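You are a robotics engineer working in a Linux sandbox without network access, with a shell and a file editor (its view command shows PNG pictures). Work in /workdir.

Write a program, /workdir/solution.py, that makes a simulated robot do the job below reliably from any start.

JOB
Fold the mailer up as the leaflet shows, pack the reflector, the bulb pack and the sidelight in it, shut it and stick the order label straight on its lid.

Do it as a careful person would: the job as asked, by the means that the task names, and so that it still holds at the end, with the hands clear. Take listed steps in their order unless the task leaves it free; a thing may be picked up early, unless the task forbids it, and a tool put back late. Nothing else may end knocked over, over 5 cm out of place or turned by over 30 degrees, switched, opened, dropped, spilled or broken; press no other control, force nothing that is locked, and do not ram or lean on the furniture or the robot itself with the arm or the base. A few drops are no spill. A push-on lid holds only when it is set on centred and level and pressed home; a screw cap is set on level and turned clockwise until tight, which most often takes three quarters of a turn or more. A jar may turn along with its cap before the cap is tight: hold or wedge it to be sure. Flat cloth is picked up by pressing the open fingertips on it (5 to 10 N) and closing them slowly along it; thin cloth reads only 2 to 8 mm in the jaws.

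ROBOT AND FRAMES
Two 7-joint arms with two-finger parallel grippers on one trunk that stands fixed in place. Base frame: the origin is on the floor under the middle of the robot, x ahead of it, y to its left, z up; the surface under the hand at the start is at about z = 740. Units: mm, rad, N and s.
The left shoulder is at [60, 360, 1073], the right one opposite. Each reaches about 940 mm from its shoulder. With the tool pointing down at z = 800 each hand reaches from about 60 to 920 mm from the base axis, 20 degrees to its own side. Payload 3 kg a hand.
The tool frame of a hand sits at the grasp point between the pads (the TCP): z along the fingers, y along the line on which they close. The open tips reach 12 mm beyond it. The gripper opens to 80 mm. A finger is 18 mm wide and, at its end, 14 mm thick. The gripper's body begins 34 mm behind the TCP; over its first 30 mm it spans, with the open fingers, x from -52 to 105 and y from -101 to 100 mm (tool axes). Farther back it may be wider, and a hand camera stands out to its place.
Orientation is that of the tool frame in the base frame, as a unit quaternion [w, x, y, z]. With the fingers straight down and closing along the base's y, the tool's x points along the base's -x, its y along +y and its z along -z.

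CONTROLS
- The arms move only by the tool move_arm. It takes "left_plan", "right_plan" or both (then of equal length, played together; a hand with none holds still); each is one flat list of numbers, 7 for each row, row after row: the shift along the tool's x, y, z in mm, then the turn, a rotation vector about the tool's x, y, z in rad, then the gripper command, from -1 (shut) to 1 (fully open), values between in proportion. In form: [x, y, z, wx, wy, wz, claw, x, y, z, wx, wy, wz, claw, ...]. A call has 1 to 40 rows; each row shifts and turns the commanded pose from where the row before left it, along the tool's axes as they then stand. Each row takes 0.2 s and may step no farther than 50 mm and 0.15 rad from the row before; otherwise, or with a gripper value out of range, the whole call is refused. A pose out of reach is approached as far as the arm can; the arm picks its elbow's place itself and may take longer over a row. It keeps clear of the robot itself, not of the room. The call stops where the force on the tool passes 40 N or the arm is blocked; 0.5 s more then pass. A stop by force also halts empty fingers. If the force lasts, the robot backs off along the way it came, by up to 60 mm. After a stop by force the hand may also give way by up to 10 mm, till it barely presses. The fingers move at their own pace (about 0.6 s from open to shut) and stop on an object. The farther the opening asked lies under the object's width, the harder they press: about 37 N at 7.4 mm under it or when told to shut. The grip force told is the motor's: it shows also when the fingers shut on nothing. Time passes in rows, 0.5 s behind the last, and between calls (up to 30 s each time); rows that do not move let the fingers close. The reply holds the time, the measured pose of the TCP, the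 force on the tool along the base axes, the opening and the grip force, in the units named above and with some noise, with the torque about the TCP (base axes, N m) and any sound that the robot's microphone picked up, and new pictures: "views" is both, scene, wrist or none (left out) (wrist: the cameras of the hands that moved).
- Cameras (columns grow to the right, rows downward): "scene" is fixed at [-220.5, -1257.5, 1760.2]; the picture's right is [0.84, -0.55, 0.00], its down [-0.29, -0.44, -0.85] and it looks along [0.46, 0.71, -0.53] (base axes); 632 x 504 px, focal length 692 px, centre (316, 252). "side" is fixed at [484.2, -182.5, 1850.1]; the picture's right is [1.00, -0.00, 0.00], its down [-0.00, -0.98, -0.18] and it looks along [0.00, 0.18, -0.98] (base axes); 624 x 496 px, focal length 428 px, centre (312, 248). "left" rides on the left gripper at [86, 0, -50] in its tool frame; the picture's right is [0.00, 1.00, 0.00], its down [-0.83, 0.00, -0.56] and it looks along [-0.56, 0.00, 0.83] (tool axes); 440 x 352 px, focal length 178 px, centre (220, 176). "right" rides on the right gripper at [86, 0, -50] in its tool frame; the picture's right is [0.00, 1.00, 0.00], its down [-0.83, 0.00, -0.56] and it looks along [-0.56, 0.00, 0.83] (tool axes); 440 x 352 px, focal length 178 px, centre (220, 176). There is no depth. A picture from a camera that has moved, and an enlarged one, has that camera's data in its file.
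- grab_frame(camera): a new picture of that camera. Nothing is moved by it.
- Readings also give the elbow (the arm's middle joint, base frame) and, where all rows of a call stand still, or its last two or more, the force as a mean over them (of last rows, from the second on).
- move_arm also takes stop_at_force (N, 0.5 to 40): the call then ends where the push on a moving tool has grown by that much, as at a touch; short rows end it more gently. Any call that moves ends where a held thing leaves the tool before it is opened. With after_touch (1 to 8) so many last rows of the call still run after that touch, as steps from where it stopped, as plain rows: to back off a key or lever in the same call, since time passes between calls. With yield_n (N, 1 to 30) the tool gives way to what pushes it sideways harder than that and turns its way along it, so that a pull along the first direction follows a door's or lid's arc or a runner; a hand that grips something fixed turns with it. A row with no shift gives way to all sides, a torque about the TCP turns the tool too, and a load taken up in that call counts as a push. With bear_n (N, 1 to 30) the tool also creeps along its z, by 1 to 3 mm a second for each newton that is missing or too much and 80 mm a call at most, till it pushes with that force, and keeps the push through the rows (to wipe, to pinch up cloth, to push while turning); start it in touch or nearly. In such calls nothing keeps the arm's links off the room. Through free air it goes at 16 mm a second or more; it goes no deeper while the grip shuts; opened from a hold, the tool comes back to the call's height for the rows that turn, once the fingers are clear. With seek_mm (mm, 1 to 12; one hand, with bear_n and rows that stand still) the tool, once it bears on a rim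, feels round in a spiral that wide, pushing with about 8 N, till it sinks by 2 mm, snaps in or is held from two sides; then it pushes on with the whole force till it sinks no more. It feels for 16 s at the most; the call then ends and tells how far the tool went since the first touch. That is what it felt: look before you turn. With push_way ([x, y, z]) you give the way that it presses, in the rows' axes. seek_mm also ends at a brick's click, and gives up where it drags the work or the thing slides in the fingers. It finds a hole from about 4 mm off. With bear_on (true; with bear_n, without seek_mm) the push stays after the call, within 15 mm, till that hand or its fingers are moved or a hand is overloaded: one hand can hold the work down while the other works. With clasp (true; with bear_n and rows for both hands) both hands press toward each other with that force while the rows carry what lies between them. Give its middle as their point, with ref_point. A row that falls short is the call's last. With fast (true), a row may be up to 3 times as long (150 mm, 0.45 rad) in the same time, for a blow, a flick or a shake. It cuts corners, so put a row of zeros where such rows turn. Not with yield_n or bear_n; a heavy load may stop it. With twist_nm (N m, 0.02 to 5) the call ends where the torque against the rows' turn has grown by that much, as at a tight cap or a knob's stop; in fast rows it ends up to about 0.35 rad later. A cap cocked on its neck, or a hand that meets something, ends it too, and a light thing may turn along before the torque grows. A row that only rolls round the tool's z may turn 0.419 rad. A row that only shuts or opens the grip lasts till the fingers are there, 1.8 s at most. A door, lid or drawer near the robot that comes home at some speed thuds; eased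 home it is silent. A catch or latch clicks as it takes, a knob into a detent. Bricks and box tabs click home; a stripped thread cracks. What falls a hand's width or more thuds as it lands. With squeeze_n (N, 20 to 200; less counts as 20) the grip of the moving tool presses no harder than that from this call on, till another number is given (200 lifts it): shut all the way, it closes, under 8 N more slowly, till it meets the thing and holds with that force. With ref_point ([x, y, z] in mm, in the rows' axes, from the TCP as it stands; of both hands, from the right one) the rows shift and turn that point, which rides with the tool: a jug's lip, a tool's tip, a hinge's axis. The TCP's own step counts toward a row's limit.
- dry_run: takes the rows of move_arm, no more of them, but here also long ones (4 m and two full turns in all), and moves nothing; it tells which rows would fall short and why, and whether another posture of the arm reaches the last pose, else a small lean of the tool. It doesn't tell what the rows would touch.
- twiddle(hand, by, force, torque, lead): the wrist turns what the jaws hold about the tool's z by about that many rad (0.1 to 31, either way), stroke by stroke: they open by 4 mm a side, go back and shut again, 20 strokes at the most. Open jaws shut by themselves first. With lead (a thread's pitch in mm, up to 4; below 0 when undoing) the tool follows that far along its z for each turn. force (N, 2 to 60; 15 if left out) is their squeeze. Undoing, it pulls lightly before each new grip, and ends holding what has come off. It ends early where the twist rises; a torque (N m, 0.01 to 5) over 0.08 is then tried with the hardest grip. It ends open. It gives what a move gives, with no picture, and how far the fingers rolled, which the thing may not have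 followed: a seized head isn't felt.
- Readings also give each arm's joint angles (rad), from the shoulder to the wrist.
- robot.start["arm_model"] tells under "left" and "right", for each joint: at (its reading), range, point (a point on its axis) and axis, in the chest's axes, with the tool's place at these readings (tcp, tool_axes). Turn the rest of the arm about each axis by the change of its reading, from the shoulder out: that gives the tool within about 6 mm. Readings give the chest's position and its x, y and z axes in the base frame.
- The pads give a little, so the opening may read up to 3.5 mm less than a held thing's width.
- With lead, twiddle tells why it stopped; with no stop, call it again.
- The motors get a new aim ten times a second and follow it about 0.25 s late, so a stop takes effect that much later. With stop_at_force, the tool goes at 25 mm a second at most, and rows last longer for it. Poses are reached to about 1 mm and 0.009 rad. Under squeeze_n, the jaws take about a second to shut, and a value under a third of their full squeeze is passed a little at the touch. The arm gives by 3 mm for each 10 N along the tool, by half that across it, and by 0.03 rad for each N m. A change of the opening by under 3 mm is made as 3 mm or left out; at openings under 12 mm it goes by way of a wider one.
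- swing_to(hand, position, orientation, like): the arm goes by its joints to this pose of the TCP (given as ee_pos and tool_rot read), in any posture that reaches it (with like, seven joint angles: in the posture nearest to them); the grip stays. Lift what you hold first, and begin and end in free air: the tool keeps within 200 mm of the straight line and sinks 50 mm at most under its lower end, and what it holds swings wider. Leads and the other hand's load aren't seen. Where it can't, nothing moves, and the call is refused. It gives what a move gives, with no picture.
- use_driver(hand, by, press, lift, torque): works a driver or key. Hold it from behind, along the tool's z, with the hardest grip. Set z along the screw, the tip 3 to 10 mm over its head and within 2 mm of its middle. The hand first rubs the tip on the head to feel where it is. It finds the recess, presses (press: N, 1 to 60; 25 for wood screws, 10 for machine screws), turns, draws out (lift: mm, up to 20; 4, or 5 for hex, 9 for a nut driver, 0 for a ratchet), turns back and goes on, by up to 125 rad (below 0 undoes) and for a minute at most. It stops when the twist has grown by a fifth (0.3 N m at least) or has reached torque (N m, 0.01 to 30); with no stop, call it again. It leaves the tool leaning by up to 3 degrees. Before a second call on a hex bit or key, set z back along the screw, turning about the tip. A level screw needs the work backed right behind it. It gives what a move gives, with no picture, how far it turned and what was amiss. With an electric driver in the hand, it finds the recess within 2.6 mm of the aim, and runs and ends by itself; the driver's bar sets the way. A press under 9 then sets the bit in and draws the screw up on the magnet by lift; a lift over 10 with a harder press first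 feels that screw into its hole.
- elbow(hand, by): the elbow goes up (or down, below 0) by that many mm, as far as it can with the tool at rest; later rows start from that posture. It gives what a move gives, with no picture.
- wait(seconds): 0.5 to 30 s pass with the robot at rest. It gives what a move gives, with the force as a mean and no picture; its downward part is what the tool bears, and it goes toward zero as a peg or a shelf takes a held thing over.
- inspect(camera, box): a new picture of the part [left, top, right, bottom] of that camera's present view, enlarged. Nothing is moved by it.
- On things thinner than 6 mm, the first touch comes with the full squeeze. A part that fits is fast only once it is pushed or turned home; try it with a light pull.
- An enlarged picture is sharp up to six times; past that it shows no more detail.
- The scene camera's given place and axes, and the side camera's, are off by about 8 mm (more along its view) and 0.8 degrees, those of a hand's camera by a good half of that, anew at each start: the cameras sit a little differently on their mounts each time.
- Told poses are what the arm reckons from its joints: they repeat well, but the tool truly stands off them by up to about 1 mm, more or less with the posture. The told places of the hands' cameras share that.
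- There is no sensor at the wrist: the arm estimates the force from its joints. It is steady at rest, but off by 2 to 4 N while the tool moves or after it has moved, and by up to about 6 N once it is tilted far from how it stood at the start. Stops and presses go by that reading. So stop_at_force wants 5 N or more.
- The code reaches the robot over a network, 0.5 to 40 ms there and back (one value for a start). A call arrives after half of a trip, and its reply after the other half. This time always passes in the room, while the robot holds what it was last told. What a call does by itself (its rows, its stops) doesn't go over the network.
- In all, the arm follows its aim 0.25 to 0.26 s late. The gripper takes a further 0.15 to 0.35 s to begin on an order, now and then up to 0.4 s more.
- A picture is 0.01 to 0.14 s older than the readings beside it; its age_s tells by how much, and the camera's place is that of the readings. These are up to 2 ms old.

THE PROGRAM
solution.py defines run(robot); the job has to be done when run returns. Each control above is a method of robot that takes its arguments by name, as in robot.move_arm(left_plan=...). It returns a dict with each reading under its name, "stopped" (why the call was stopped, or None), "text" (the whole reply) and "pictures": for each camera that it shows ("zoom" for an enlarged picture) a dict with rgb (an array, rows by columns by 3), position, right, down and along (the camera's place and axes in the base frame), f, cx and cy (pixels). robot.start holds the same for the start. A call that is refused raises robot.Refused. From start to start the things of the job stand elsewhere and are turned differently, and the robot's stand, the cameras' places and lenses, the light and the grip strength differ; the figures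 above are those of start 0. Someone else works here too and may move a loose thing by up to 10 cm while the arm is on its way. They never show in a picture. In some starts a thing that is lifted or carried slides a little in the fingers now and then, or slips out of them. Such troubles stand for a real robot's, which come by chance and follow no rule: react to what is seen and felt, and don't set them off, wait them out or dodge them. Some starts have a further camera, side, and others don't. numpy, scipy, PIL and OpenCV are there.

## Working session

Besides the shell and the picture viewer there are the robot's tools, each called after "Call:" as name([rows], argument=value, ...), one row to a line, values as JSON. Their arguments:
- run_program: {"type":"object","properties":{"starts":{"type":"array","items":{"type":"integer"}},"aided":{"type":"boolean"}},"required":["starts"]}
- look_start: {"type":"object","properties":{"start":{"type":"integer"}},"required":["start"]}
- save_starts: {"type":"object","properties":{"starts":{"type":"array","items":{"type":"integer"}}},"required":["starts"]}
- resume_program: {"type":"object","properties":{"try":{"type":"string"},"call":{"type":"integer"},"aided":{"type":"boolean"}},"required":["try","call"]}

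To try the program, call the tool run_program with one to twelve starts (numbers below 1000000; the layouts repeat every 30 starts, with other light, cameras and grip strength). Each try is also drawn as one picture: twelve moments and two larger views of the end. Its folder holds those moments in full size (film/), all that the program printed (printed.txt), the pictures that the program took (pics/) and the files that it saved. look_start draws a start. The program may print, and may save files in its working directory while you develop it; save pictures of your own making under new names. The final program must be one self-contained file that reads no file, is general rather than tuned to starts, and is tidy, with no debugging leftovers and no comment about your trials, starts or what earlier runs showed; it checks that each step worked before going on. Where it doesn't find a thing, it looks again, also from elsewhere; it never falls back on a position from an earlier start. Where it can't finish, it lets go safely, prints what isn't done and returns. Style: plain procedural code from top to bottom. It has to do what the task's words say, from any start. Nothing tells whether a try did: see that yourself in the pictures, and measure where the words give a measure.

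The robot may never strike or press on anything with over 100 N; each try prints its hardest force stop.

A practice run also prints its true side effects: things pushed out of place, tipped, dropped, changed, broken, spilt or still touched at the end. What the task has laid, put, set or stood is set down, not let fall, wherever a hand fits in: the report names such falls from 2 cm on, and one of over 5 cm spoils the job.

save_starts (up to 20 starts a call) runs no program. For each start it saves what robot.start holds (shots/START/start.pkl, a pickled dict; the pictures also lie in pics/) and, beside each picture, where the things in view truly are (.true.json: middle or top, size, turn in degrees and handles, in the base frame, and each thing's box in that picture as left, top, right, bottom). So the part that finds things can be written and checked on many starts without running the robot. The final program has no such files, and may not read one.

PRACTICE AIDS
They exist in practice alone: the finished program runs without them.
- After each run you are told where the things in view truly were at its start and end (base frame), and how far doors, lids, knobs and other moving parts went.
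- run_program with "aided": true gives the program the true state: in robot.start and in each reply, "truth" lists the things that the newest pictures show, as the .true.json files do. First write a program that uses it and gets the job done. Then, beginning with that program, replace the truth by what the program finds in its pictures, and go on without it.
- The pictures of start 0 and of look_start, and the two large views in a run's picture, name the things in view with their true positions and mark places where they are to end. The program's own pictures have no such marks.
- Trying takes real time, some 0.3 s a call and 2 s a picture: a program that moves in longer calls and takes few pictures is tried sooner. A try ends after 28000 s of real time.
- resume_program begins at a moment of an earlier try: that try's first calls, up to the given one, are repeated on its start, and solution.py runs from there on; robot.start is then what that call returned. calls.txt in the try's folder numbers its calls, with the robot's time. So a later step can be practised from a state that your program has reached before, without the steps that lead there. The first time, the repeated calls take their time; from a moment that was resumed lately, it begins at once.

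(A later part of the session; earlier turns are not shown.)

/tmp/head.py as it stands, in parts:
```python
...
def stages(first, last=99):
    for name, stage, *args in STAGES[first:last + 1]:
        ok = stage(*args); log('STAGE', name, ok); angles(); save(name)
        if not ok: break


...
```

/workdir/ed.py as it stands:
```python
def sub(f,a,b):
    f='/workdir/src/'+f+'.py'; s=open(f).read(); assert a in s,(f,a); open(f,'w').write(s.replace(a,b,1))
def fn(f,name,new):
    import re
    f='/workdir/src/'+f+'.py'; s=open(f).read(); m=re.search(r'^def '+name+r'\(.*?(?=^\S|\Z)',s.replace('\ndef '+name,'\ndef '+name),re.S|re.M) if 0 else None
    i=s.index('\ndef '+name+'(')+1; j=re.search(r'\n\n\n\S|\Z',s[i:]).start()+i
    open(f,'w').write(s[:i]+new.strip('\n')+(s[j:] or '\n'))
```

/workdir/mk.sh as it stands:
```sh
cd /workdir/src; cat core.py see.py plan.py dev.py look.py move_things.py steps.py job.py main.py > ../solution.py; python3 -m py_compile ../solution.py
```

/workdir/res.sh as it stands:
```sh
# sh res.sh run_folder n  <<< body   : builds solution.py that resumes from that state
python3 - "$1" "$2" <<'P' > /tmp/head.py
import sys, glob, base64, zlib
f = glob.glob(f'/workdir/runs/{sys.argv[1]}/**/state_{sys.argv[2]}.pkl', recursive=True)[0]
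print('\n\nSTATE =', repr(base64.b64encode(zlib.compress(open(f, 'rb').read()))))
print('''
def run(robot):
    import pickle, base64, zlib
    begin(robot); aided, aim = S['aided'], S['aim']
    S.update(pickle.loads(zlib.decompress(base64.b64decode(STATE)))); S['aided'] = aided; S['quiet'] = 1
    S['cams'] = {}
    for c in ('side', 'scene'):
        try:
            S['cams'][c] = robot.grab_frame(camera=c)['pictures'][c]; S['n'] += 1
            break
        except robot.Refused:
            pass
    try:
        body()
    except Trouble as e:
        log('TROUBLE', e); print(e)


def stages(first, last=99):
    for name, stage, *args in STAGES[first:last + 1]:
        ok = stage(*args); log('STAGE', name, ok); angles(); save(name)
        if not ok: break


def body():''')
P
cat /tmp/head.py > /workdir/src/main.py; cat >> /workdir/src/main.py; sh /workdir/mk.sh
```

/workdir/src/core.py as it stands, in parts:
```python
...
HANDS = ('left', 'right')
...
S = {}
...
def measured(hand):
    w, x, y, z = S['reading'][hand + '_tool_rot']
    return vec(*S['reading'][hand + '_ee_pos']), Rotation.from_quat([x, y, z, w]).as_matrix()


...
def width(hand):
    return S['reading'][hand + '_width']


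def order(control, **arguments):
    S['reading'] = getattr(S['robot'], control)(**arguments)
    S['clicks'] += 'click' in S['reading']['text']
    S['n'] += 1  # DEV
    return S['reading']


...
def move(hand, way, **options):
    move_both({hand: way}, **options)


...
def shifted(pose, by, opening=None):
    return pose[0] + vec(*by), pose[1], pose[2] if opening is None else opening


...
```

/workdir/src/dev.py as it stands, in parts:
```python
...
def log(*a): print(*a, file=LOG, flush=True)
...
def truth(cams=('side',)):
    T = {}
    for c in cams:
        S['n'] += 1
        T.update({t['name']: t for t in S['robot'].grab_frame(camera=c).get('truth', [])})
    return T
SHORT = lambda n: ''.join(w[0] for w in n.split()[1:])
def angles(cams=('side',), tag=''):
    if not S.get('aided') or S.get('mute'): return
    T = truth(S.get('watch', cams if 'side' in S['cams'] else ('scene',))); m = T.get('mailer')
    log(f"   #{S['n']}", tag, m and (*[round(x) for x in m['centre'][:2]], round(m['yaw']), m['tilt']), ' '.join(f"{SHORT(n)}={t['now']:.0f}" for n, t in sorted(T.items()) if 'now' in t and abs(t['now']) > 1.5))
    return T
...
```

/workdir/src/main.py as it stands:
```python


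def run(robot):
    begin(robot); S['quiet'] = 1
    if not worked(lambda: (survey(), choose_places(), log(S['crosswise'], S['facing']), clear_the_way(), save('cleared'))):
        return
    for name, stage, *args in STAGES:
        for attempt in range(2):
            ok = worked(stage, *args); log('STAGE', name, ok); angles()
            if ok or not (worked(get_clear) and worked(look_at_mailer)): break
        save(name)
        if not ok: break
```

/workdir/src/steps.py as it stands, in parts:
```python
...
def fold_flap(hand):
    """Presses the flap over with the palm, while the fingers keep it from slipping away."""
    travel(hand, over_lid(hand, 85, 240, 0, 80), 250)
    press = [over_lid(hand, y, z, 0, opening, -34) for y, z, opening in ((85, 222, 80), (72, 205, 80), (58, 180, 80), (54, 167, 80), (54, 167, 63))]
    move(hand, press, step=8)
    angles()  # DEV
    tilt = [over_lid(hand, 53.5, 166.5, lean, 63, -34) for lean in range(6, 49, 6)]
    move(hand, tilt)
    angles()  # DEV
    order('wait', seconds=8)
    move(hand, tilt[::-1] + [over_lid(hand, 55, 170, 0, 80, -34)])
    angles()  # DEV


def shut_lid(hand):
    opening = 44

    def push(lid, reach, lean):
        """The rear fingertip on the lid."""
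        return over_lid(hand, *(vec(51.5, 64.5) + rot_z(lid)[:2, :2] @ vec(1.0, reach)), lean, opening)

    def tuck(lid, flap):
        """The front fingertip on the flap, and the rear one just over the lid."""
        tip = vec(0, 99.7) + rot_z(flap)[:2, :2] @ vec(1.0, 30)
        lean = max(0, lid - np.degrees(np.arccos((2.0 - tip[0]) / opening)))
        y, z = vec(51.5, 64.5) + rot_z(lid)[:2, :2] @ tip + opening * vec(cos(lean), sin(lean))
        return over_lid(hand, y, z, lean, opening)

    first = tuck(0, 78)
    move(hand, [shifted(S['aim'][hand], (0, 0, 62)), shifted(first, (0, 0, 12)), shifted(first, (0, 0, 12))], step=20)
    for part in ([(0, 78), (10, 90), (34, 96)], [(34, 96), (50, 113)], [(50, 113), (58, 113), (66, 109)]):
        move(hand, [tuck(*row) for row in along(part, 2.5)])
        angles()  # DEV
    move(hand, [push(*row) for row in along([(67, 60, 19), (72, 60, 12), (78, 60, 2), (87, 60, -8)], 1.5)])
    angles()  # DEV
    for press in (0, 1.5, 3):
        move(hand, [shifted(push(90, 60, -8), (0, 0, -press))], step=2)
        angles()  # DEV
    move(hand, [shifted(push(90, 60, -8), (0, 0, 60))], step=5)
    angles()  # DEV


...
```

```bash
cd /workdir && cut -c1-260 runs/075_start1/log.txt | tail -32; echo; cut -c1-200 runs/075_start2/log.txt | sed -n '/SAVE the left ears/,/TROUBLE/p'; grep unwind runs/075_start2/log.txt; echo; sed -n '/SAVE the right wing/,$p' runs/075_start6/log.txt | cut -c1-170
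```

```text
blank [ 424. -120. -124.] 0.91243654
[ 425.51 -123.21 -122.29] {'left': array([ 3.63,  0.87, -8.39, -0.19,  0.31, -0.27]), 'right': array([-2.07,  1.93,  4.59,  0.21, -0.01, -0.3 ])} near 300.0 end 496.0 far 736.0 {'reflector': (array([488., 208.,  80.]), np.float32(0.84116536)), 'bulb pack': (ar
[494. -80.   0.] [490.   0. -90.]
    drift#16 l [ 0.2 -0.3  0.7] [-6.  0. -3.]
  reflector#18 [486.9 207.5  75.8] [-1.1 -0.5 -4.2] 1.0
   width 34.2
    drift#24 l [ 0.1  0.1 -0.1] [ 0.  0. -1.]
  bulb pack#26 [381.  182.   72.2] [1.  2.  2.2] 1.0
   width 42.2
    drift#32 l [-0.1  0.  -0.2] [-3.  1. -4.]
  sidelight#34 [638.6  94.1  61.4] [-1.4 -1.9  1.4] 1.0
   width 0.0
    drift#38 l [0.5 0.  0.1] [-2. -1.  3.]
  sidelight#40 [616.2  62.7 123.3] [-22.4 -31.4  61.9] 0.17
  search sidelight [616.  36.  60.] 0.9057239
#43 t70 l p -231 77 98 e 2.1 0.3 -27.8 F -1 1 1 w80 q 2.9 -0.9 -2.2 1.8 -0.9 1.0 2.1  left hand out of reach, approached as far as the arm can: row 11 (row 11: joint 1, 7 at its end (1 is at the shoulder); short by 29.0 mm and 0.017 rad)
TROUBLE <lambda> a pose is out of reach

SAVE the left ears n=184 {'folded': {'back wall', 'front wall'}, 'mailer': [493.81, 30.38, -89.51]}
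    drift#185 r [-0.2 -0.4 -0.9] [-4.  1.  1.]
   wall width 2.8
    drift#187 l [0.6 0.  0.8] [ 2. -1. -2.]
   #189  (495, 29, -90, 7) bw=68 fw=87 rbe=81 rfe=92 row=7
   #192  (494, 29, -90, 0) fw=87 lbe=81 lfe=92 liw=8 low=18 lwt=9 rbe=81 rfe=92
   #194  (494, 29, -90, 0) fw=87 lbe=90 lfe=92 liw=12 low=90 lwt=36 rbe=81 rfe=92
   #196  (494, 28, -90, 0) bw=69 fw=87 lbe=90 lfe=92 liw=10 low=90 lwt=36 rfe=92
    drift#197 r [-0.2  1.2  0.4] [-4. -2. -1.]
   #199  (492, 21, -90, 0) fw=86 lbe=90 lfe=92 liw=8 low=90 lwt=31 l=4 tf=27
#200 t449 l p -73 -8 40 e -0.7 -0.4 -1.4 F 3 1 4 w34 
#203 t459 l p -77 -8 33 e -6.8 1.3 -4.0 F 1 1 3 w26 q -1.1 -1.6 1.8 2.4 1.9 1.3 -0.4  left hand out of reach, approached as far as the arm can: row 1 (row 1: the arm would meet the other arm; short by
#204 t460 l p -77 -8 33 e -3.4 0.7 -2.5 F 1 1 3 w26 q -1.1 -1.6 1.8 2.4 1.9 1.3 -0.4  left hand out of reach, approached as far as the arm can: row 1 (row 1: the arm would meet the other arm; short by
#205 t460 l p -77 -8 33 e -3.4 0.7 -2.5 F 1 1 3 w26 q -1.1 -1.6 1.8 2.4 1.9 1.3 -0.4  left hand out of reach, approached as far as the arm can: row 1 (row 1: the arm would meet the other arm; short by
TROUBLE side_wall a pose is out of reach
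  unwind right [ 1.24 -0.9  -1.19  2.44 -0.86  1.28  0.56]
  unwind left [-2.02  0.43  2.25  2.47 -0.4   0.99  0.5 ]
  unwind right [-2.03  0.5   2.19  2.48 -0.48  1.03  0.49]
  unwind left [-1.47 -1.16  1.2   2.42  1.03  1.49 -0.81]

SAVE the right wing n=369 {'folded': {'left wall', 'front wall', 'right wall', 'back wall'}, 'mailer': [501.06, 41.9, -88.18]}
    drift#370 l [ 0.   0.8 -0.4] [ 3. -5.  3.]
#372 t735 l p -83 -10 73 e -0.5 -0.3 -1.0 F -2 0 5 w44 
#373 t735 l p -83 -9 73 e -1.2 -1.0 -3.2 F -1 0 13 w44 
    drift#374 r [ 0.4 -0.6  0.4] [ 1. -1.  3.]
   #376  (500, 42, -88, 0) lbe=89 lfe=89 liw=84 llw=93 low=90 lwt=95 l=2 rlw=89 rwt=94 tf=86
   #378  (500, 42, -88, 0) bw=89 lbe=89 lfe=89 liw=84 llw=93 low=90 lwt=95 rlw=89 tf=138
   #381  (500, 42, -88, 0) lbe=89 lfe=89 liw=84 llw=93 low=90 lwt=95 rlw=89 rwt=94 tf=83
#383 t762 r p 11 -6 131 e 0.6 -0.0 -2.0 F -2 4 4 w44 
   #384  (500, 42, -88, 0) lbe=90 lfe=89 liw=84 llw=93 low=90 lwt=95 l=27 rlw=89 rwt=94 tf=101
   #386  (500, 42, -88, 0) lbe=90 lfe=89 liw=84 llw=93 low=90 lwt=95 l=46 rlw=89 rwt=94 tf=114
   #388  (500, 42, -88, 0) fw=90 lbe=90 lfe=89 liw=84 llw=93 low=90 lwt=95 l=62 rlw=89 tf=112
#389 t769 l p -83 -9 73 e -1.1 -1.2 -3.4 F -1 2 2 w44 stopped in row 6 (right hand): the held thing left the tool; the commanded 
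#389 t769 r p 12 -28 81 e 0.0 0.3 -1.9 F -1 3 4 w44 stopped in row 6 (right hand): the held thing left the tool; the commanded 
#390 t772 l p -83 -9 73 e -0.5 -0.9 -3.5 F -1 2 12 w44 
#390 t772 r p 12 -30 73 e -0.0 -0.1 -1.2 F -1 1 5 w44 
   #391  (500, 42, -88, 0) fw=89 lbe=90 lfe=89 liw=84 llw=93 low=90 lwt=95 l=86 rwt=94 tf=93
   #393  (500, 42, -88, 0) fw=89 lbe=90 lfe=89 liw=84 llw=93 low=90 lwt=95 l=90 rwt=94 tf=89
#394 t773 r p 12 -30 69 e 0.4 -0.2 -1.8 F -1 2 5 w44 
   #395  (500, 42, -88, 0) fw=89 lbe=90 lfe=89 liw=84 llw=93 low=90 lwt=95 l=92 rwt=94 tf=88
#396 t774 r p 12 -30 68 e 0.4 -0.3 -2.9 F 0 1 8 w43 
   #397  (500, 42, -88, 0) fw=89 lbe=90 lfe=89 liw=84 llw=93 low=90 lwt=95 l=92 rwt=94 tf=88
   #399  (500, 42, -88, 0) fw=89 lbe=90 lfe=89 liw=84 llw=93 low=90 lwt=95 l=91 rwt=94 tf=88
  look#403 [500.3  41.9 -88.4] moved [-0.8 -0.  -0.2] 0.99 ('err', array([0.1, 0.3]), np.float64(-0.4))
    drift#404 l [ 0.6 -0.3  0.7] [-2.  4. -2.]
    drift#404 r [0.  0.5 0.3] [-0. -4. -4.]
  bare (-76, 76) (-30, -10, 10) (85, 91) 1 1.0
STAGE shutting True
   #405  (500, 42, -88, 0) lfe=89 llw=93 low=90 lwt=95 rfe=89 riw=86 rlw=89 row=90 rwt=94
SAVE shutting n=405 {'folded': {'left wall', 'front wall', 'back wall', 'lid', 'right wall'}, 'mailer': [500.29, 41.89, -88.35]}
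    drift#406 r [ 0.1 -0.5 -0. ] [ 1.  0. -3.]
  label#408 [ 562.6 -410.9  -87.7] [-0.3  0.1  0.2] 1.0
   lab#413 ([562.0, -409.0, 822.0], -88.0, (array([452.,  49.,  82.]), 0, 0), [815.0, 829.0])
   lab#416 ([562.0, -414.0, 861.0], -88.0, (array([457.,  49., 121.]), 0, 35), [840.0, 883.0])
    drift#417 r [ 0.1 -0.4  1.2] [ 1. -4. -5.]
  held label [-1.2  0.7 -0.4] 0.88
   lab#421 ([499.0, 29.0, 842.0], -89.0, (array([ 13.,  -2., 102.]), -1, 35), [819.0, 864.0])
   lab#425 ([501.0, 25.0, 819.0], -88.0, (array([17.,  0., 79.]), 0, 21), [803.0, 834.0])
    drift#426 l [ 0.1 -0.   0.7] [-1.  4. -1.]
   lab#429 ([501.0, 25.0, 819.0], -89.0, (array([17.,  0., 79.]), -1, 32), [804.0, 834.0])
#430 t817 r p 39 -18 85 e 0.3 0.0 -0.2 F -4 0 -3 w13 
   lab#433 ([501.0, 22.0, 805.0], -88.0, (array([20.,  0., 65.]), 0, 2), [804.0, 806.0])
#436 t826 l p 18 -0 69 e -0.1 0.2 -1.2 F -1 -1 5 w22 
   lab#440 ([501.0, 22.0, 805.0], -88.0, (array([20.,  0., 65.]), 0, 1), [804.0, 806.0])
  look#444 [500.2  42.  -88.3] moved [-0.1  0.1  0.1] 0.99 None
    drift#445 l [-0.5  0.2 -0.5] [-4. -2.  2.]
    drift#445 r [0.2 1.4 0.7] [-2.  2. -0.]
  label fit [ 5.6  0.7 -0.2] 0.49
STAGE the label True
   #446  None bw=91 fw=89 liw=84 llw=93 low=90 lwt=95 l=85 riw=86 rlw=89 row=90 rwt=94 tf=94
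SAVE the label n=446 {'folded': {'left wall', 'front wall', 'back wall', 'lid', 'right wall'}, 'mailer': [500.17, 41.96, -88.26]}
```

View /workdir/runs/075_start6/film.png

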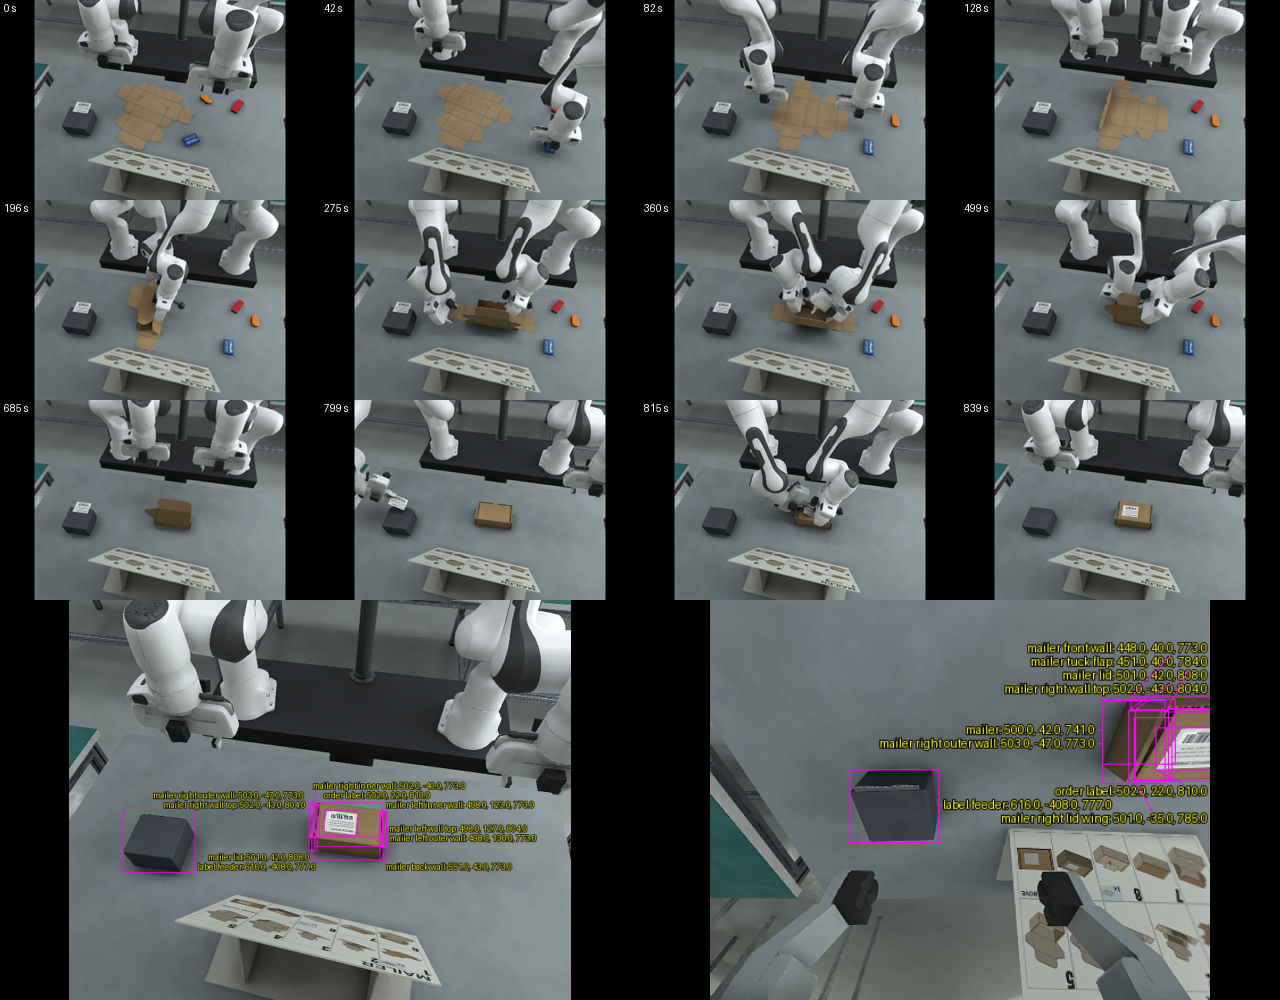

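```bash
cd /workdir && sed -n '425,447p' runs/075_start6/calls.txt | cut -c1-150; sh res.sh 075_start6 405 <<'E'
    S['aim'] = {h: (*measured(h), width(h)) for h in HANDS}
    S['quiet'] = 0
    def lid():
        T = truth(('scene', 'left')); log('   ', S['reading']['t'], {SHORT(n): round(t['now'], 1) for n, t in T.items() if 'now' in t and SHORT(n) in ('l', 'tf', 'llw', 'rlw', 'bw', 'fw')}, T.get('order label', {}).get('centre'))
    lid()
    for k in range(4):
        move('left', [shifted(S['aim']['left'], (0, 0, 2.5))]); lid()
    for k in range(3):
        move('left', [shifted(S['aim']['left'], (0, 0, 10))]); lid()
    for k in range(5):
        order('wait', seconds=5); lid()
E
```

```text
425 811.2 s grab_frame
426 813.3 s move_arm
427 815.0 s move_arm
428 815.1 s grab_frame
429 815.1 s grab_frame
430 816.9 s move_arm
431 819.8 s move_arm
432 819.9 s grab_frame
433 819.9 s grab_frame
434 821.9 s move_arm
435 824.0 s move_arm
436 825.9 s move_arm
437 827.9 s move_arm
438 829.8 s move_arm
439 829.9 s grab_frame
440 829.9 s grab_frame
441 832.9 s move_arm
442 837.0 s move_arm
443 837.0 s grab_frame
444 837.1 s grab_frame
445 839.3 s move_arm
446 839.4 s grab_frame
```

Call:
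resume_program(try="075_start6", call=440, aided=true)

```text
start 6: the program ran to its end; ended at 864 s after 39 calls; force stops 1, the hardest at 40 N; side effects: none; picture: runs/076_start6/film.png
truly, at the start (base frame, mm): mailer middle [423.0, -80.0, 741.0], turned -105.0 degrees; reflector middle [368.0, 369.0, 748.0], turned 151.0 degrees; mailer inside top [427.0, -81.0, 743.0], turned -105.0 degrees; bulb pack middle [605.0, 141.0, 748.0], turned -56.0 degrees; sidelight middle [350.0, 199.0, 748.0], turned 51.0 degrees; order label middle [562.0, -411.0, 816.0], turned -88.0 degrees; mailer right back ear middle [474.0, -204.0, 741.0], turned to 0.0 degrees (shut 90.0, open 0.0); mailer right lid wing middle [556.0, -218.0, 741.0], turned to 0.0 degrees (shut 90.0, open 0.0); mailer right wall top middle [383.0, -229.0, 741.0], turned to -0.0 degrees (shut 90.0, open 0.0); mailer right outer wall middle [392.0, -196.0, 741.0], turned to -0.0 degrees (shut 90.0, open 0.0); mailer right inner wall middle [375.0, -262.0, 741.0], turned to -0.0 degrees (shut 90.0, open 0.0); mailer back wall middle [503.0, -101.0, 741.0], turned to -0.0 degrees (shut 90.0, open 0.0); mailer left inner wall middle [471.0, 103.0, 741.0], turned to -0.0 degrees (shut 90.0, open 0.0); mailer lid middle [582.0, -122.0, 741.0], turned to -0.0 degrees (shut 90.0, open 0.0); label feeder middle [616.0, -409.0, 777.0], turned -88.0 degrees; mailer left wall top middle [463.0, 70.0, 741.0], turned to -0.0 degrees (shut 90.0, open 0.0)
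truly, at the end (base frame, mm): order label middle [502.0, 22.0, 810.0], turned -88.0 degrees; mailer right wall top middle [502.0, -43.0, 804.0], turned to 93.7 degrees (shut 90.0, open 0.0); mailer lid middle [501.0, 42.0, 808.0], turned to 84.9 degrees (shut 90.0, open 0.0); mailer right lid wing middle [501.0, -35.0, 785.0], turned to 89.2 degrees (shut 90.0, open 0.0); mailer right inner wall middle [502.0, -40.0, 773.0], turned to 85.7 degrees (shut 90.0, open 0.0); mailer right outer wall middle [503.0, -47.0, 773.0], turned to 89.6 degrees (shut 90.0, open 0.0); mailer tuck flap middle [451.0, 40.0, 784.0], turned to 94.4 degrees (shut 90.0, open 0.0); mailer back wall middle [551.0, 43.0, 773.0], turned to 91.0 degrees (shut 90.0, open 0.0); mailer front wall middle [448.0, 40.0, 773.0], turned to 89.3 degrees (shut 90.0, open 0.0); mailer left wall top middle [498.0, 127.0, 804.0], turned to 94.8 degrees (shut 90.0, open 0.0); mailer left inner wall middle [498.0, 123.0, 773.0], turned to 84.5 degrees (shut 90.0, open 0.0); mailer left outer wall middle [498.0, 130.0, 773.0], turned to 89.6 degrees (shut 90.0, open 0.0); label feeder middle [616.0, -408.0, 777.0], turned -88.0 degrees; leaflet middle [810.0, 13.0, 873.0], turned -93.0 degrees
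truly, parts that move: mailer right back ear turns from 90 (shut) to 0 (open) degrees: 0 at the start, -7.6 to 136.9 on the way, 89.5 at the end; mailer right lid wing turns from 90 (shut) to 0 (open) degrees: 0 at the start, 0 to 151.1 on the way, 89.2 at the end; mailer right wall top turns from 90 (shut) to 0 (open) degrees: -0 at the start, -0 to 98.6 on the way, 93.7 at the end; mailer right outer wall turns from 90 (shut) to 0 (open) degrees: -0 at the start, -0 to 90.4 on the way, 89.6 at the end; mailer right inner wall turns from 90 (shut) to 0 (open) degrees: -0 at the start, -0 to 115.8 on the way, 85.7 at the end; mailer back wall turns from 90 (shut) to 0 (open) degrees: -0 at the start, -0 to 139.9 on the way, 91 at the end; mailer left inner wall turns from 90 (shut) to 0 (open) degrees: -0 at the start, -0 to 111.6 on the way, 84.5 at the end; mailer lid turns from 90 (shut) to 0 (open) degrees: -0 at the start, -1.5 to 91.5 on the way, 84.9 at the end
```

```bash
cd /workdir && cut -c1-170 runs/076_start6/log.txt; for s in 0 3 4; do sed -n '/SAVE the right wing/,/SAVE shutting/p' runs/075_start$s/log.txt | grep "tf=" | tail -4| cut -c1-150; done
```

```text
    829.9 {'rlw': 89.2, 'l': 90.2, 'tf': 89.4, 'bw': 91.0, 'fw': 89.3, 'llw': 92.6} [501.0, 22.0, 805.0]
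#409 t831 l p 58 0 71 e 0.1 -0.0 0.1 F -1 2 2 w22 
    830.8 {'l': 88.0, 'bw': 91.0, 'fw': 89.3} [501.0, 22.0, 807.0]
#412 t832 l p 58 0 73 e -0.0 -0.2 0.6 F -1 2 1 w22 
    831.7 {'l': 86.2, 'bw': 91.0, 'fw': 89.3} [501.0, 22.0, 809.0]
#415 t832 l p 58 0 75 e 0.1 -0.0 0.8 F -2 1 0 w22 
    832.5 {'l': 84.9, 'bw': 91.0, 'fw': 89.3} [502.0, 22.0, 810.0]
#418 t833 l p 58 -0 78 e 0.2 0.1 0.5 F -1 2 0 w22 
    833.3 {'l': 84.9, 'bw': 91.0, 'fw': 89.3} [502.0, 22.0, 810.0]
#421 t834 l p 58 -0 88 e 0.3 0.4 1.1 F -1 2 1 w22 
    834.2 {'l': 84.9, 'bw': 91.0, 'fw': 89.3, 'tf': 94.4} [502.0, 22.0, 810.0]
#424 t835 l p 58 0 98 e 0.2 -0.2 1.2 F -1 0 -0 w22 
    835.0 {'l': 84.9, 'tf': 94.4, 'bw': 91.0, 'fw': 89.3} [502.0, 22.0, 810.0]
#427 t836 l p 58 0 108 e -0.0 -0.1 0.9 F -0 1 0 w22 
    835.8 {'l': 84.9, 'tf': 94.4, 'bw': 91.0, 'fw': 89.3} [502.0, 22.0, 810.0]
    841.5 {'l': 84.9, 'tf': 94.4, 'bw': 91.0, 'fw': 89.3} [502.0, 22.0, 810.0]
    847.1 {'l': 84.9, 'tf': 94.4, 'bw': 91.0, 'fw': 89.3} [502.0, 22.0, 810.0]
    852.8 {'l': 84.9, 'tf': 94.4, 'bw': 91.0, 'fw': 89.3} [502.0, 22.0, 810.0]
    858.4 {'l': 84.9, 'tf': 94.4, 'bw': 91.0, 'fw': 89.3} [502.0, 22.0, 810.0]
    864.0 {'l': 84.9, 'tf': 94.4, 'bw': 91.0, 'fw': 89.3} [502.0, 22.0, 810.0]
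   #395  (569, 102, -89, 0) fw=89 lbe=90 lfe=89 liw=84 llw=93 low=90 lwt=95 l=89 rwt=94 tf=91
   #397  (569, 102, -89, 0) fw=89 lbe=90 lfe=89 liw=84 llw=93 low=90 lwt=95 l=92 rwt=94 tf=88
   #399  (569, 102, -89, 0) fw=89 lbe=90 lfe=89 liw=84 llw=93 low=90 lwt=95 l=92 rwt=94 tf=88
   #401  (569, 102, -89, 0) fw=89 lbe=90 lfe=89 liw=84 llw=93 low=90 lwt=95 l=91 rwt=94 tf=88
   #410  (493, 8, -89, 0) fw=89 lbe=90 lfe=89 liw=86 llw=93 low=90 lwt=94 l=88 rwt=90 tf=91
   #412  (493, 8, -89, 0) fw=89 lbe=90 lfe=89 liw=86 llw=93 low=90 lwt=94 l=90 rwt=90 tf=89
   #414  (493, 8, -89, 0) fw=89 lbe=90 lfe=89 liw=86 llw=93 low=90 lwt=94 l=92 rwt=90 tf=88
   #416  (493, 8, -89, 0) fw=89 lbe=90 lfe=89 liw=86 llw=93 low=90 lwt=94 l=91 rwt=90 tf=88
   #391  (495, 64, -89, 0) fw=89 lbe=90 lfe=89 liw=86 llw=92 low=90 lwt=94 l=91 rwt=90 tf=89
   #393  (495, 64, -89, 0) fw=89 lbe=90 lfe=89 liw=86 llw=92 low=90 lwt=94 l=92 rwt=90 tf=88
   #395  (495, 64, -89, 0) fw=89 lbe=90 lfe=89 liw=86 llw=92 low=90 lwt=94 l=92 rwt=90 tf=88
   #397  (495, 64, -89, 0) fw=89 lbe=90 lfe=89 liw=86 llw=92 low=90 lwt=94 l=91 rwt=90 tf=88
```

```bash
cd /workdir && python3 - <<'E'
from ed import *
sub('src/steps.py', "for lean in range(6, 49, 6)]", "for lean in range(6, 31, 6)]")
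sub('src/steps.py', "first = tuck(0, 78)", "first = tuck(0, 70)")
sub('src/steps.py', "[(0, 78), (10, 90), (34, 96)]", "[(0, 70), (10, 88), (34, 96)]")
E
sh res.sh 075_start6 369 <<'E'
    stages(11, 12)
    order('wait', seconds=30); angles()
E
```

```text
Traceback (most recent call last):
  File "<stdin>", line 2, in <module>
  File "/workdir/ed.py", line 2, in sub
    f='/workdir/src/'+f+'.py'; s=open(f).read(); assert a in s,(f,a); open(f,'w').write(s.replace(a,b,1))
                                 ~~~~^^^
FileNotFoundError: [Errno 2] No such file or directory: '/workdir/src/src/steps.py.py'
```

Call:
resume_program(try="075_start6", call=369, aided=true)

```text
start 6: the program ran to its end; ended at 870 s after 80 calls; force stops 1, the hardest at 40 N; side effects: none; picture: runs/077_start6/film.png
truly, at the start (base frame, mm): mailer middle [423.0, -80.0, 741.0], turned -105.0 degrees; reflector middle [368.0, 369.0, 748.0], turned 151.0 degrees; mailer inside top [427.0, -81.0, 743.0], turned -105.0 degrees; bulb pack middle [605.0, 141.0, 748.0], turned -56.0 degrees; sidelight middle [350.0, 199.0, 748.0], turned 51.0 degrees; order label middle [562.0, -411.0, 816.0], turned -88.0 degrees; mailer right back ear middle [474.0, -204.0, 741.0], turned to 0.0 degrees (shut 90.0, open 0.0); mailer right lid wing middle [556.0, -218.0, 741.0], turned to 0.0 degrees (shut 90.0, open 0.0); mailer right wall top middle [383.0, -229.0, 741.0], turned to -0.0 degrees (shut 90.0, open 0.0); mailer right outer wall middle [392.0, -196.0, 741.0], turned to -0.0 degrees (shut 90.0, open 0.0); mailer right inner wall middle [375.0, -262.0, 741.0], turned to -0.0 degrees (shut 90.0, open 0.0); mailer back wall middle [503.0, -101.0, 741.0], turned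 to -0.0 degrees (shut 90.0, open 0.0); mailer left inner wall middle [471.0, 103.0, 741.0], turned to -0.0 degrees (shut 90.0, open 0.0); mailer lid middle [582.0, -122.0, 741.0], turned to -0.0 degrees (shut 90.0, open 0.0); label feeder middle [616.0, -409.0, 777.0], turned -88.0 degrees; mailer left wall top middle [463.0, 70.0, 741.0], turned to -0.0 degrees (shut 90.0, open 0.0)
truly, at the end (base frame, mm): order label middle [502.0, 22.0, 805.0], turned -88.0 degrees; label feeder middle [616.0, -408.0, 777.0], turned -88.0 degrees; mailer right wall top middle [503.0, -44.0, 804.0], turned to 93.7 degrees (shut 90.0, open 0.0); mailer left wall top middle [497.0, 127.0, 804.0], turned to 94.8 degrees (shut 90.0, open 0.0); mailer right outer wall middle [503.0, -47.0, 773.0], turned to 89.6 degrees (shut 90.0, open 0.0); mailer left outer wall middle [497.0, 130.0, 773.0], turned to 89.6 degrees (shut 90.0, open 0.0); mailer right lid wing middle [504.0, -36.0, 780.0], turned to 89.2 degrees (shut 90.0, open 0.0); mailer left lid wing middle [499.0, 117.0, 780.0], turned to 92.6 degrees (shut 90.0, open 0.0); mailer right inner wall middle [503.0, -40.0, 773.0], turned to 85.6 degrees (shut 90.0, open 0.0); mailer left inner wall middle [497.0, 123.0, 773.0], turned to 84.5 degrees (shut 90.0, open 0.0); mailer lid middle [500.0, 41.0, 803.0], turned to 90.2 degrees (shut 90.0, open 0.0); mailer tuck flap middle [451.0, 40.0, 774.0], turned to 89.4 degrees (shut 90.0, open 0.0); mailer front wall middle [448.0, 40.0, 773.0], turned to 89.3 degrees (shut 90.0, open 0.0); mailer back wall middle [551.0, 43.0, 773.0], turned to 91.1 degrees (shut 90.0, open 0.0)
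truly, parts that move: mailer right back ear turns from 90 (shut) to 0 (open) degrees: 0 at the start, -7.6 to 136.9 on the way, 89.5 at the end; mailer right lid wing turns from 90 (shut) to 0 (open) degrees: 0 at the start, 0 to 151.1 on the way, 89.2 at the end; mailer right wall top turns from 90 (shut) to 0 (open) degrees: -0 at the start, -0 to 98.6 on the way, 93.7 at the end; mailer right outer wall turns from 90 (shut) to 0 (open) degrees: -0 at the start, -0 to 90.4 on the way, 89.6 at the end; mailer right inner wall turns from 90 (shut) to 0 (open) degrees: -0 at the start, -0 to 115.8 on the way, 85.6 at the end; mailer back wall turns from 90 (shut) to 0 (open) degrees: -0 at the start, -0 to 139.9 on the way, 91.1 at the end; mailer left inner wall turns from 90 (shut) to 0 (open) degrees: -0 at the start, -0 to 111.6 on the way, 84.5 at the end; mailer lid turns from 90 (shut) to 0 (open) degrees: -0 at the start, -1.5 to 91.4 on the way, 90.2 at the end
```

```bash
cd /workdir && grep -v "drift\|lab#" runs/077_start6/log.txt | cut -c1-150; sh res.sh 075_start2 184 <<'E'
    S['joints'] = 1; S['quiet'] = 0
    log(S['reading']['left_joint angles'], S['reading']['right_joint angles'])
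    stages(4, 4)
E
```

```text
#373 t735 l p -83 -10 73 e -0.6 0.1 -1.0 F -2 1 6 w44 
#374 t736 l p -83 -10 73 e -1.2 -0.4 -3.3 F -2 1 11 w44 
#375 t736 l p -83 -10 73 e -1.1 -0.3 -4.1 F -1 1 14 w44 
#377 t744 r p 11 22 122 e 0.6 0.3 -1.0 F -3 -3 5 w63 
   #378  (500, 42, -88, 0) lbe=89 lfe=89 liw=84 llw=93 low=90 lwt=95 l=2 rlw=89 rwt=94 tf=86
   #380  (500, 42, -88, 0) bw=89 lbe=89 lfe=89 liw=84 llw=93 low=90 lwt=95 rlw=89 tf=138
   #383  (500, 42, -88, 0) lbe=89 lfe=89 liw=84 llw=93 low=90 lwt=95 l=2 rlw=89 rwt=94 tf=84
#385 t763 r p 11 -6 130 e 0.7 -0.3 -1.8 F -3 2 4 w44 
   #386  (500, 42, -88, 0) lbe=90 lfe=89 liw=84 llw=93 low=90 lwt=95 l=27 rlw=89 rwt=94 tf=101
   #388  (500, 42, -88, 0) lbe=90 lfe=89 liw=84 llw=93 low=90 lwt=95 l=46 rlw=89 rwt=94 tf=115
   #390  (500, 42, -88, 0) fw=90 lbe=90 lfe=89 liw=84 llw=93 low=90 lwt=95 l=62 rlw=89 tf=113
   #392  (500, 42, -88, 0) fw=89 lbe=90 lfe=89 liw=84 llw=93 low=90 lwt=95 l=85 rwt=94 tf=95
#393 t772 r p 12 -31 71 e 0.2 0.2 -2.0 F -0 1 6 w44 
   #394  (500, 42, -88, 0) fw=89 lbe=90 lfe=89 liw=84 llw=93 low=90 lwt=95 l=89 rwt=94 tf=90
#395 t773 r p 12 -31 69 e 0.4 0.3 -1.8 F -1 1 6 w44 
   #396  (500, 42, -88, 0) fw=89 lbe=90 lfe=89 liw=84 llw=93 low=90 lwt=95 l=91 rwt=94 tf=88
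#397 t774 r p 12 -31 68 e 0.4 0.3 -2.9 F 0 0 8 w44 
   #398  (500, 42, -88, 0) fw=89 lbe=90 lfe=89 liw=84 llw=93 low=90 lwt=95 l=91 rwt=94 tf=88
   #400  (500, 42, -88, 0) fw=89 lbe=90 lfe=89 liw=84 llw=93 low=90 lwt=95 l=91 rwt=94 tf=89
  look#404 [500.1  41.9 -88.3] moved [-0.9  0.  -0.2] 0.99 ('err', array([0.1, 0.1]), np.float64(-0.3))
  bare (-76, 76) (-30, -10, 10) (85, 91) 1 1.0
STAGE shutting True
   #406  (500, 42, -88, 0) lfe=89 llw=93 low=90 lwt=95 rfe=89 riw=86 rlw=89 row=90 rwt=94
SAVE shutting n=406 {'folded': {'front wall', 'left wall', 'right wall', 'back wall', 'lid'}, 'mailer': [500.14, 41.9, -88.34]}
  label#409 [ 562.6 -411.3  -87.7] [-0.3 -0.2  0.3] 0.98
  held label [-1.1  1.1  0. ] 0.91
#428 t815 l p 0 -0 69 e -0.9 0.5 -1.6 F -0 1 5 w12 
#436 t824 l p -0 -1 69 e -0.4 0.6 -1.0 F -2 -1 6 w22 
#437 t826 l p 18 -1 68 e 0.1 0.7 -0.4 F -0 -1 5 w22 
#439 t830 l p 59 0 69 e -0.5 -0.0 -0.8 F -3 1 4 w22 
  look#445 [500.4  41.6 -88.1] moved [ 0.2 -0.3  0.2] 0.99 None
  label fit [ 1.6 -0.4  0.2] 0.7
STAGE the label True
   #447  None bw=91 fw=89 liw=84 llw=93 low=90 lwt=95 l=90 riw=86 rlw=89 row=90 rwt=94 tf=89
SAVE the label n=447 {'folded': {'front wall', 'left wall', 'right wall', 'back wall', 'lid'}, 'mailer': [500.36, 41.6, -88.12]}
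   #449  None bw=91 fw=89 liw=84 llw=93 low=90 lwt=95 l=90 riw=86 rlw=89 row=90 rwt=94 tf=89
```

Call:
resume_program(try="075_start2", call=184, aided=true)

```text
start 2: the program ran to its end; ended at 483 s after 41 calls; force stops 1, the hardest at 40 N; side effects: none; picture: runs/078_start2/film.png
truly, at the start (base frame, mm): mailer middle [535.0, -46.0, 741.0], turned 162.0 degrees; reflector middle [494.0, 191.0, 748.0], turned 9.0 degrees; mailer inside top [534.0, -50.0, 743.0], turned 162.0 degrees; bulb pack middle [643.0, 165.0, 748.0], turned 16.0 degrees; sidelight middle [467.0, 394.0, 748.0], turned -1.0 degrees; order label middle [614.0, -418.0, 816.0], turned -87.0 degrees; mailer left lid wing middle [579.0, -233.0, 741.0], turned to 0.0 degrees (shut 90.0, open 0.0); mailer lid middle [484.0, -203.0, 741.0], turned to -0.0 degrees (shut 90.0, open 0.0); mailer tuck flap middle [460.0, -276.0, 741.0], turned to -0.0 degrees (shut 90.0, open 0.0); mailer left back ear middle [612.0, -157.0, 741.0], turned to 0.0 degrees (shut 90.0, open 0.0); label feeder middle [668.0, -416.0, 777.0], turned -87.0 degrees; mailer back wall middle [509.0, -125.0, 741.0], turned to -0.0 degrees (shut 90.0, open 0.0); mailer right lid wing middle [389.0, -172.0, 741.0], turned to 0.0 degrees (shut 90.0, open 0.0); mailer left outer wall middle [649.0, -83.0, 741.0], turned to -0.0 degrees (shut 90.0, open 0.0); mailer left wall top middle [682.0, -94.0, 741.0], turned to -0.0 degrees (shut 90.0, open 0.0); mailer left inner wall middle [714.0, -104.0, 741.0], turned to -0.0 degrees (shut 90.0, open 0.0)
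truly, at the end (base frame, mm): mailer middle [495.0, 29.0, 741.0], turned -92.0 degrees; reflector middle [678.0, 300.0, 748.0], turned 0.0 degrees; mailer inside top [499.0, 29.0, 743.0], turned -92.0 degrees; bulb pack middle [783.0, 271.0, 748.0], turned 0.0 degrees; sidelight middle [468.0, 435.0, 748.0], turned -1.0 degrees; order label middle [614.0, -418.0, 816.0], turned -87.0 degrees; mailer right lid wing middle [540.0, -72.0, 854.0], turned to 0.0 degrees (shut 90.0, open 0.0); mailer left lid wing middle [547.0, 128.0, 854.0], turned to -0.3 degrees (shut 90.0, open 0.0); mailer right inner wall middle [489.0, -159.0, 743.0], turned to 0.2 degrees (shut 90.0, open 0.0); label feeder middle [668.0, -416.0, 777.0], turned -87.0 degrees; mailer right wall top middle [490.0, -125.0, 742.0], turned to 0.2 degrees (shut 90.0, open 0.0); mailer left wall top middle [498.0, 115.0, 805.0], turned to 89.4 degrees (shut 90.0, open 0.0); mailer tuck flap middle [530.0, 28.0, 930.0], turned to 21.7 degrees (shut 90.0, open 0.0); mailer right back ear middle [521.0, -60.0, 771.0], turned to 80.7 degrees (shut 90.0, open 0.0); mailer left outer wall middle [499.0, 118.0, 773.0], turned to 89.6 degrees (shut 90.0, open 0.0); mailer right outer wall middle [491.0, -91.0, 742.0], turned to 0.5 degrees (shut 90.0, open 0.0)
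truly, parts that move: mailer left lid wing turns from 90 (shut) to 0 (open) degrees: 0 at the start, -0.3 to 0.1 on the way, -0.3 at the end; mailer lid turns from 90 (shut) to 0 (open) degrees: -0 at the start, -0 to 10.5 on the way, 1.2 at the end; mailer tuck flap turns from 90 (shut) to 0 (open) degrees: -0 at the start, -0.1 to 47.7 on the way, 21.7 at the end; mailer left back ear turns from 90 (shut) to 0 (open) degrees: 0 at the start, -9.9 to 137.3 on the way, 89.5 at the end; mailer back wall turns from 90 (shut) to 0 (open) degrees: -0 at the start, -0 to 141 on the way, 91.2 at the end; mailer right lid wing turns from 90 (shut) to 0 (open) degrees: 0 at the start, 0 to 0.1 on the way, 0 at the end; mailer left outer wall turns from 90 (shut) to 0 (open) degrees: -0 at the start, -0 to 90.5 on the way, 89.6 at the end; mailer left wall top turns from 90 (shut) to 0 (open) degrees: -0 at the start, -0.4 to 97.8 on the way, 89.4 at the end
```

```bash
cd /workdir && grep -v "drift\|lab#" runs/078_start2/log.txt | cut -c1-330
```

```text
[-1.178, -0.653, 1.073, 2.47, 0.637, 1.117, -0.518] [0.047, -0.295, 0.066, 2.506, 0.026, 0.929, 0.098]
#186 t417 r p 71 -85 82 e 0.7 -0.6 -0.7 F 1 -2 -2 w40 q 0.7 0.2 0.1 2.5 1.4 0.3 -2.1 
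#187 t419 r p 55 -53 45 e -0.1 -0.2 -0.0 F 2 -1 -2 w3 q 0.7 0.4 0.1 2.4 1.4 0.3 -2.2 
   wall width 2.8
#188 t424 l p -245 -9 19 e -0.2 0.5 0.7 F 2 1 2 w0 q -2.3 -0.7 2.3 2.4 1.6 1.4 0.3 
#189 t426 r p 60 -53 49 e 0.5 -0.5 -0.1 F 1 -2 -2 w3 q 0.6 0.4 0.1 2.4 1.6 0.4 -2.5 
   #190  (494, 28, -90, 7) bw=69 fw=87 lfe=92 rbe=81 rfe=92 row=6
#191 t427 l p -202 -9 11 e 0.1 0.7 -0.5 F 1 1 1 w0 q -2.2 -0.7 2.3 2.4 1.7 1.3 0.3 
#192 t429 l p -197 -8 38 e 0.4 -0.2 0.2 F 1 -0 -0 w0 q -2.2 -0.6 2.3 2.4 1.6 1.3 0.4 
#192 t429 r p 55 -53 45 e 0.2 -0.4 -1.9 F 2 -3 1 w3 q 0.7 0.4 0.1 2.4 1.5 0.2 -2.2 
   #193  (495, 28, -90, 0) fw=87 lbe=81 lfe=92 liw=8 low=18 lwt=9 rbe=81 rfe=92
#194 t435 l p -75 -6 75 e 0.7 0.1 -0.1 F -3 2 2 w49 q -1.9 -0.5 2.3 2.5 1.9 1.1 -1.2 
   #195  (495, 28, -90, 0) fw=87 lbe=90 lfe=93 liw=12 low=90 lwt=35 rbe=81 rfe=92
#196 t438 r p 68 -85 86 e 0.5 -0.1 0.6 F 0 -4 -2 w30 q 0.7 0.2 0.1 2.5 1.4 0.3 -2.1 
   #197  (495, 27, -90, 0) bw=69 fw=87 lbe=90 lfe=93 liw=11 low=90 lwt=35 rfe=92
#198 t441 r p 30 184 240 e -1.6 0.6 -0.0 F 1 -3 -2 w0 q 0.5 0.5 -0.1 1.7 0.9 0.9 -1.8 
#199 t446 r p 28 45 188 e -0.3 -1.0 0.1 F 1 -1 -2 w0 q 0.5 0.3 0.1 2.2 1.2 0.6 -2.0 
   #200  (492, 20, -90, 0) fw=86 lbe=90 lfe=92 liw=8 low=90 lwt=31 l=4 tf=28
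#201 t449 l p -73 -8 40 e -0.5 -0.2 -1.0 F 3 0 4 w34 q -1.6 -0.6 2.3 2.4 1.6 0.5 -0.6 
#203 t457 l p -79 -7 30 e 0.5 -0.8 -1.1 F 2 -0 2 w23 q -1.6 -0.7 2.3 2.4 1.2 0.4 -0.2 
#204 t459 l p -87 -6 30 e -0.0 -0.0 -2.1 F 0 -1 6 w10 q -1.5 -0.8 2.2 2.3 1.0 0.5 -0.1 
#205 t461 l p -85 -6 30 e 0.1 -0.3 -1.8 F 0 -1 4 w9 q -1.6 -0.7 2.3 2.4 1.2 0.4 -0.2 
#206 t462 l p -85 -6 30 e 0.1 -0.3 -1.8 F 1 1 1 w15 q -1.6 -0.7 2.3 2.4 1.2 0.4 -0.2 
#207 t463 l p -85 -6 30 e 0.2 -0.1 -1.9 F 0 0 1 w9 q -1.6 -0.7 2.3 2.4 1.2 0.4 -0.2 
   tab#209 shut [90.1, 68.0, 112.0] X 81.9 z 3.2 tip 85.3 30.0 w9.0 [0. 0. 1.] T0.08 g32 clicks 0 box 0
#210 t466 l p -88 -6 30 e -0.5 -0.1 -2.7 F -0 -1 4 w13 q -1.4 -0.9 2.1 2.3 0.9 0.6 0.1  heard: click
   tab#212 pried [90.4, 81.9, 98.5] X 81.9 z 1.6 tip 87.7 29.7 w13.2 [-0. -1.  4.] T-0.90 g32 clicks 1 box 0
#213 t468 l p -87 -7 31 e -1.0 0.3 -3.8 F -0 1 -0 w18 q -1.4 -0.9 2.2 2.3 0.9 0.6 0.1 
#214 t470 l p -85 -6 22 e -0.0 -0.7 -4.5 F 2 -0 11 w15 q -1.6 -0.7 2.3 2.4 1.2 0.4 -0.3 
   tab#216 home [89.5, 88.2, 91.1] X 80.6 z 1.0 tip 85.0 21.6 w14.8 [ 2. -0. 11.] T-0.02 g0 clicks 1 box 1
#217 t471 l p -86 -15 88 e 1.3 -1.2 -1.1 F 1 2 -1 w22 q -1.4 -0.6 2.1 2.5 0.9 0.5 -0.1 
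#218 t472 r p 27 64 258 e 0.8 -0.4 0.2 F -0 -3 -2 w0 q 0.5 0.2 0.0 2.1 1.0 0.7 -1.8 
#219 t474 r p 302 61 267 e 0.9 0.6 1.1 F 1 -3 -2 w0 q 0.2 -0.0 -0.2 2.3 0.8 1.1 -2.1 
#220 t477 l p -311 -9 239 e 1.0 -0.0 -0.9 F 3 1 1 w22 q -0.9 -0.5 0.9 2.7 0.6 0.8 -0.4 
#221 t481 l p -151 -98 269 e 0.4 -0.9 -1.2 F 0 2 -1 w80 q -0.6 -0.8 1.0 2.6 0.7 1.2 -0.1 
#221 t481 r p 148 -101 267 e 0.9 -0.3 1.2 F 2 -2 -2 w80 q 0.1 -0.4 0.5 2.6 0.2 0.9 0.5 
  look#223 [497.1  29.7 -92.2] moved [ 3.3 -0.7 -2.7] 1.0 ('err', array([-0.7,  2.1]), np.float64(-0.2))
#224 t483 l p -340 -20 279 e 0.3 0.0 -1.1 F 0 1 0 w80 q -1.0 -0.5 0.9 2.5 0.4 1.0 -0.4 
#224 t483 r p 339 5 277 e 0.6 1.1 1.2 F 1 -1 -1 w80 q -0.1 -0.3 0.2 2.5 0.1 0.9 0.1 
  bare (115, 150) (-30, 0, 30) (3,) -1 1.0
STAGE the left side wall True
   #225  (495, 29, -92, 0) low=90 lwt=89 rbe=81 tf=22
SAVE the left side wall n=225 {'folded': {'front wall', 'left wall', 'back wall'}, 'mailer': [497.1, 29.66, -92.18]}
```

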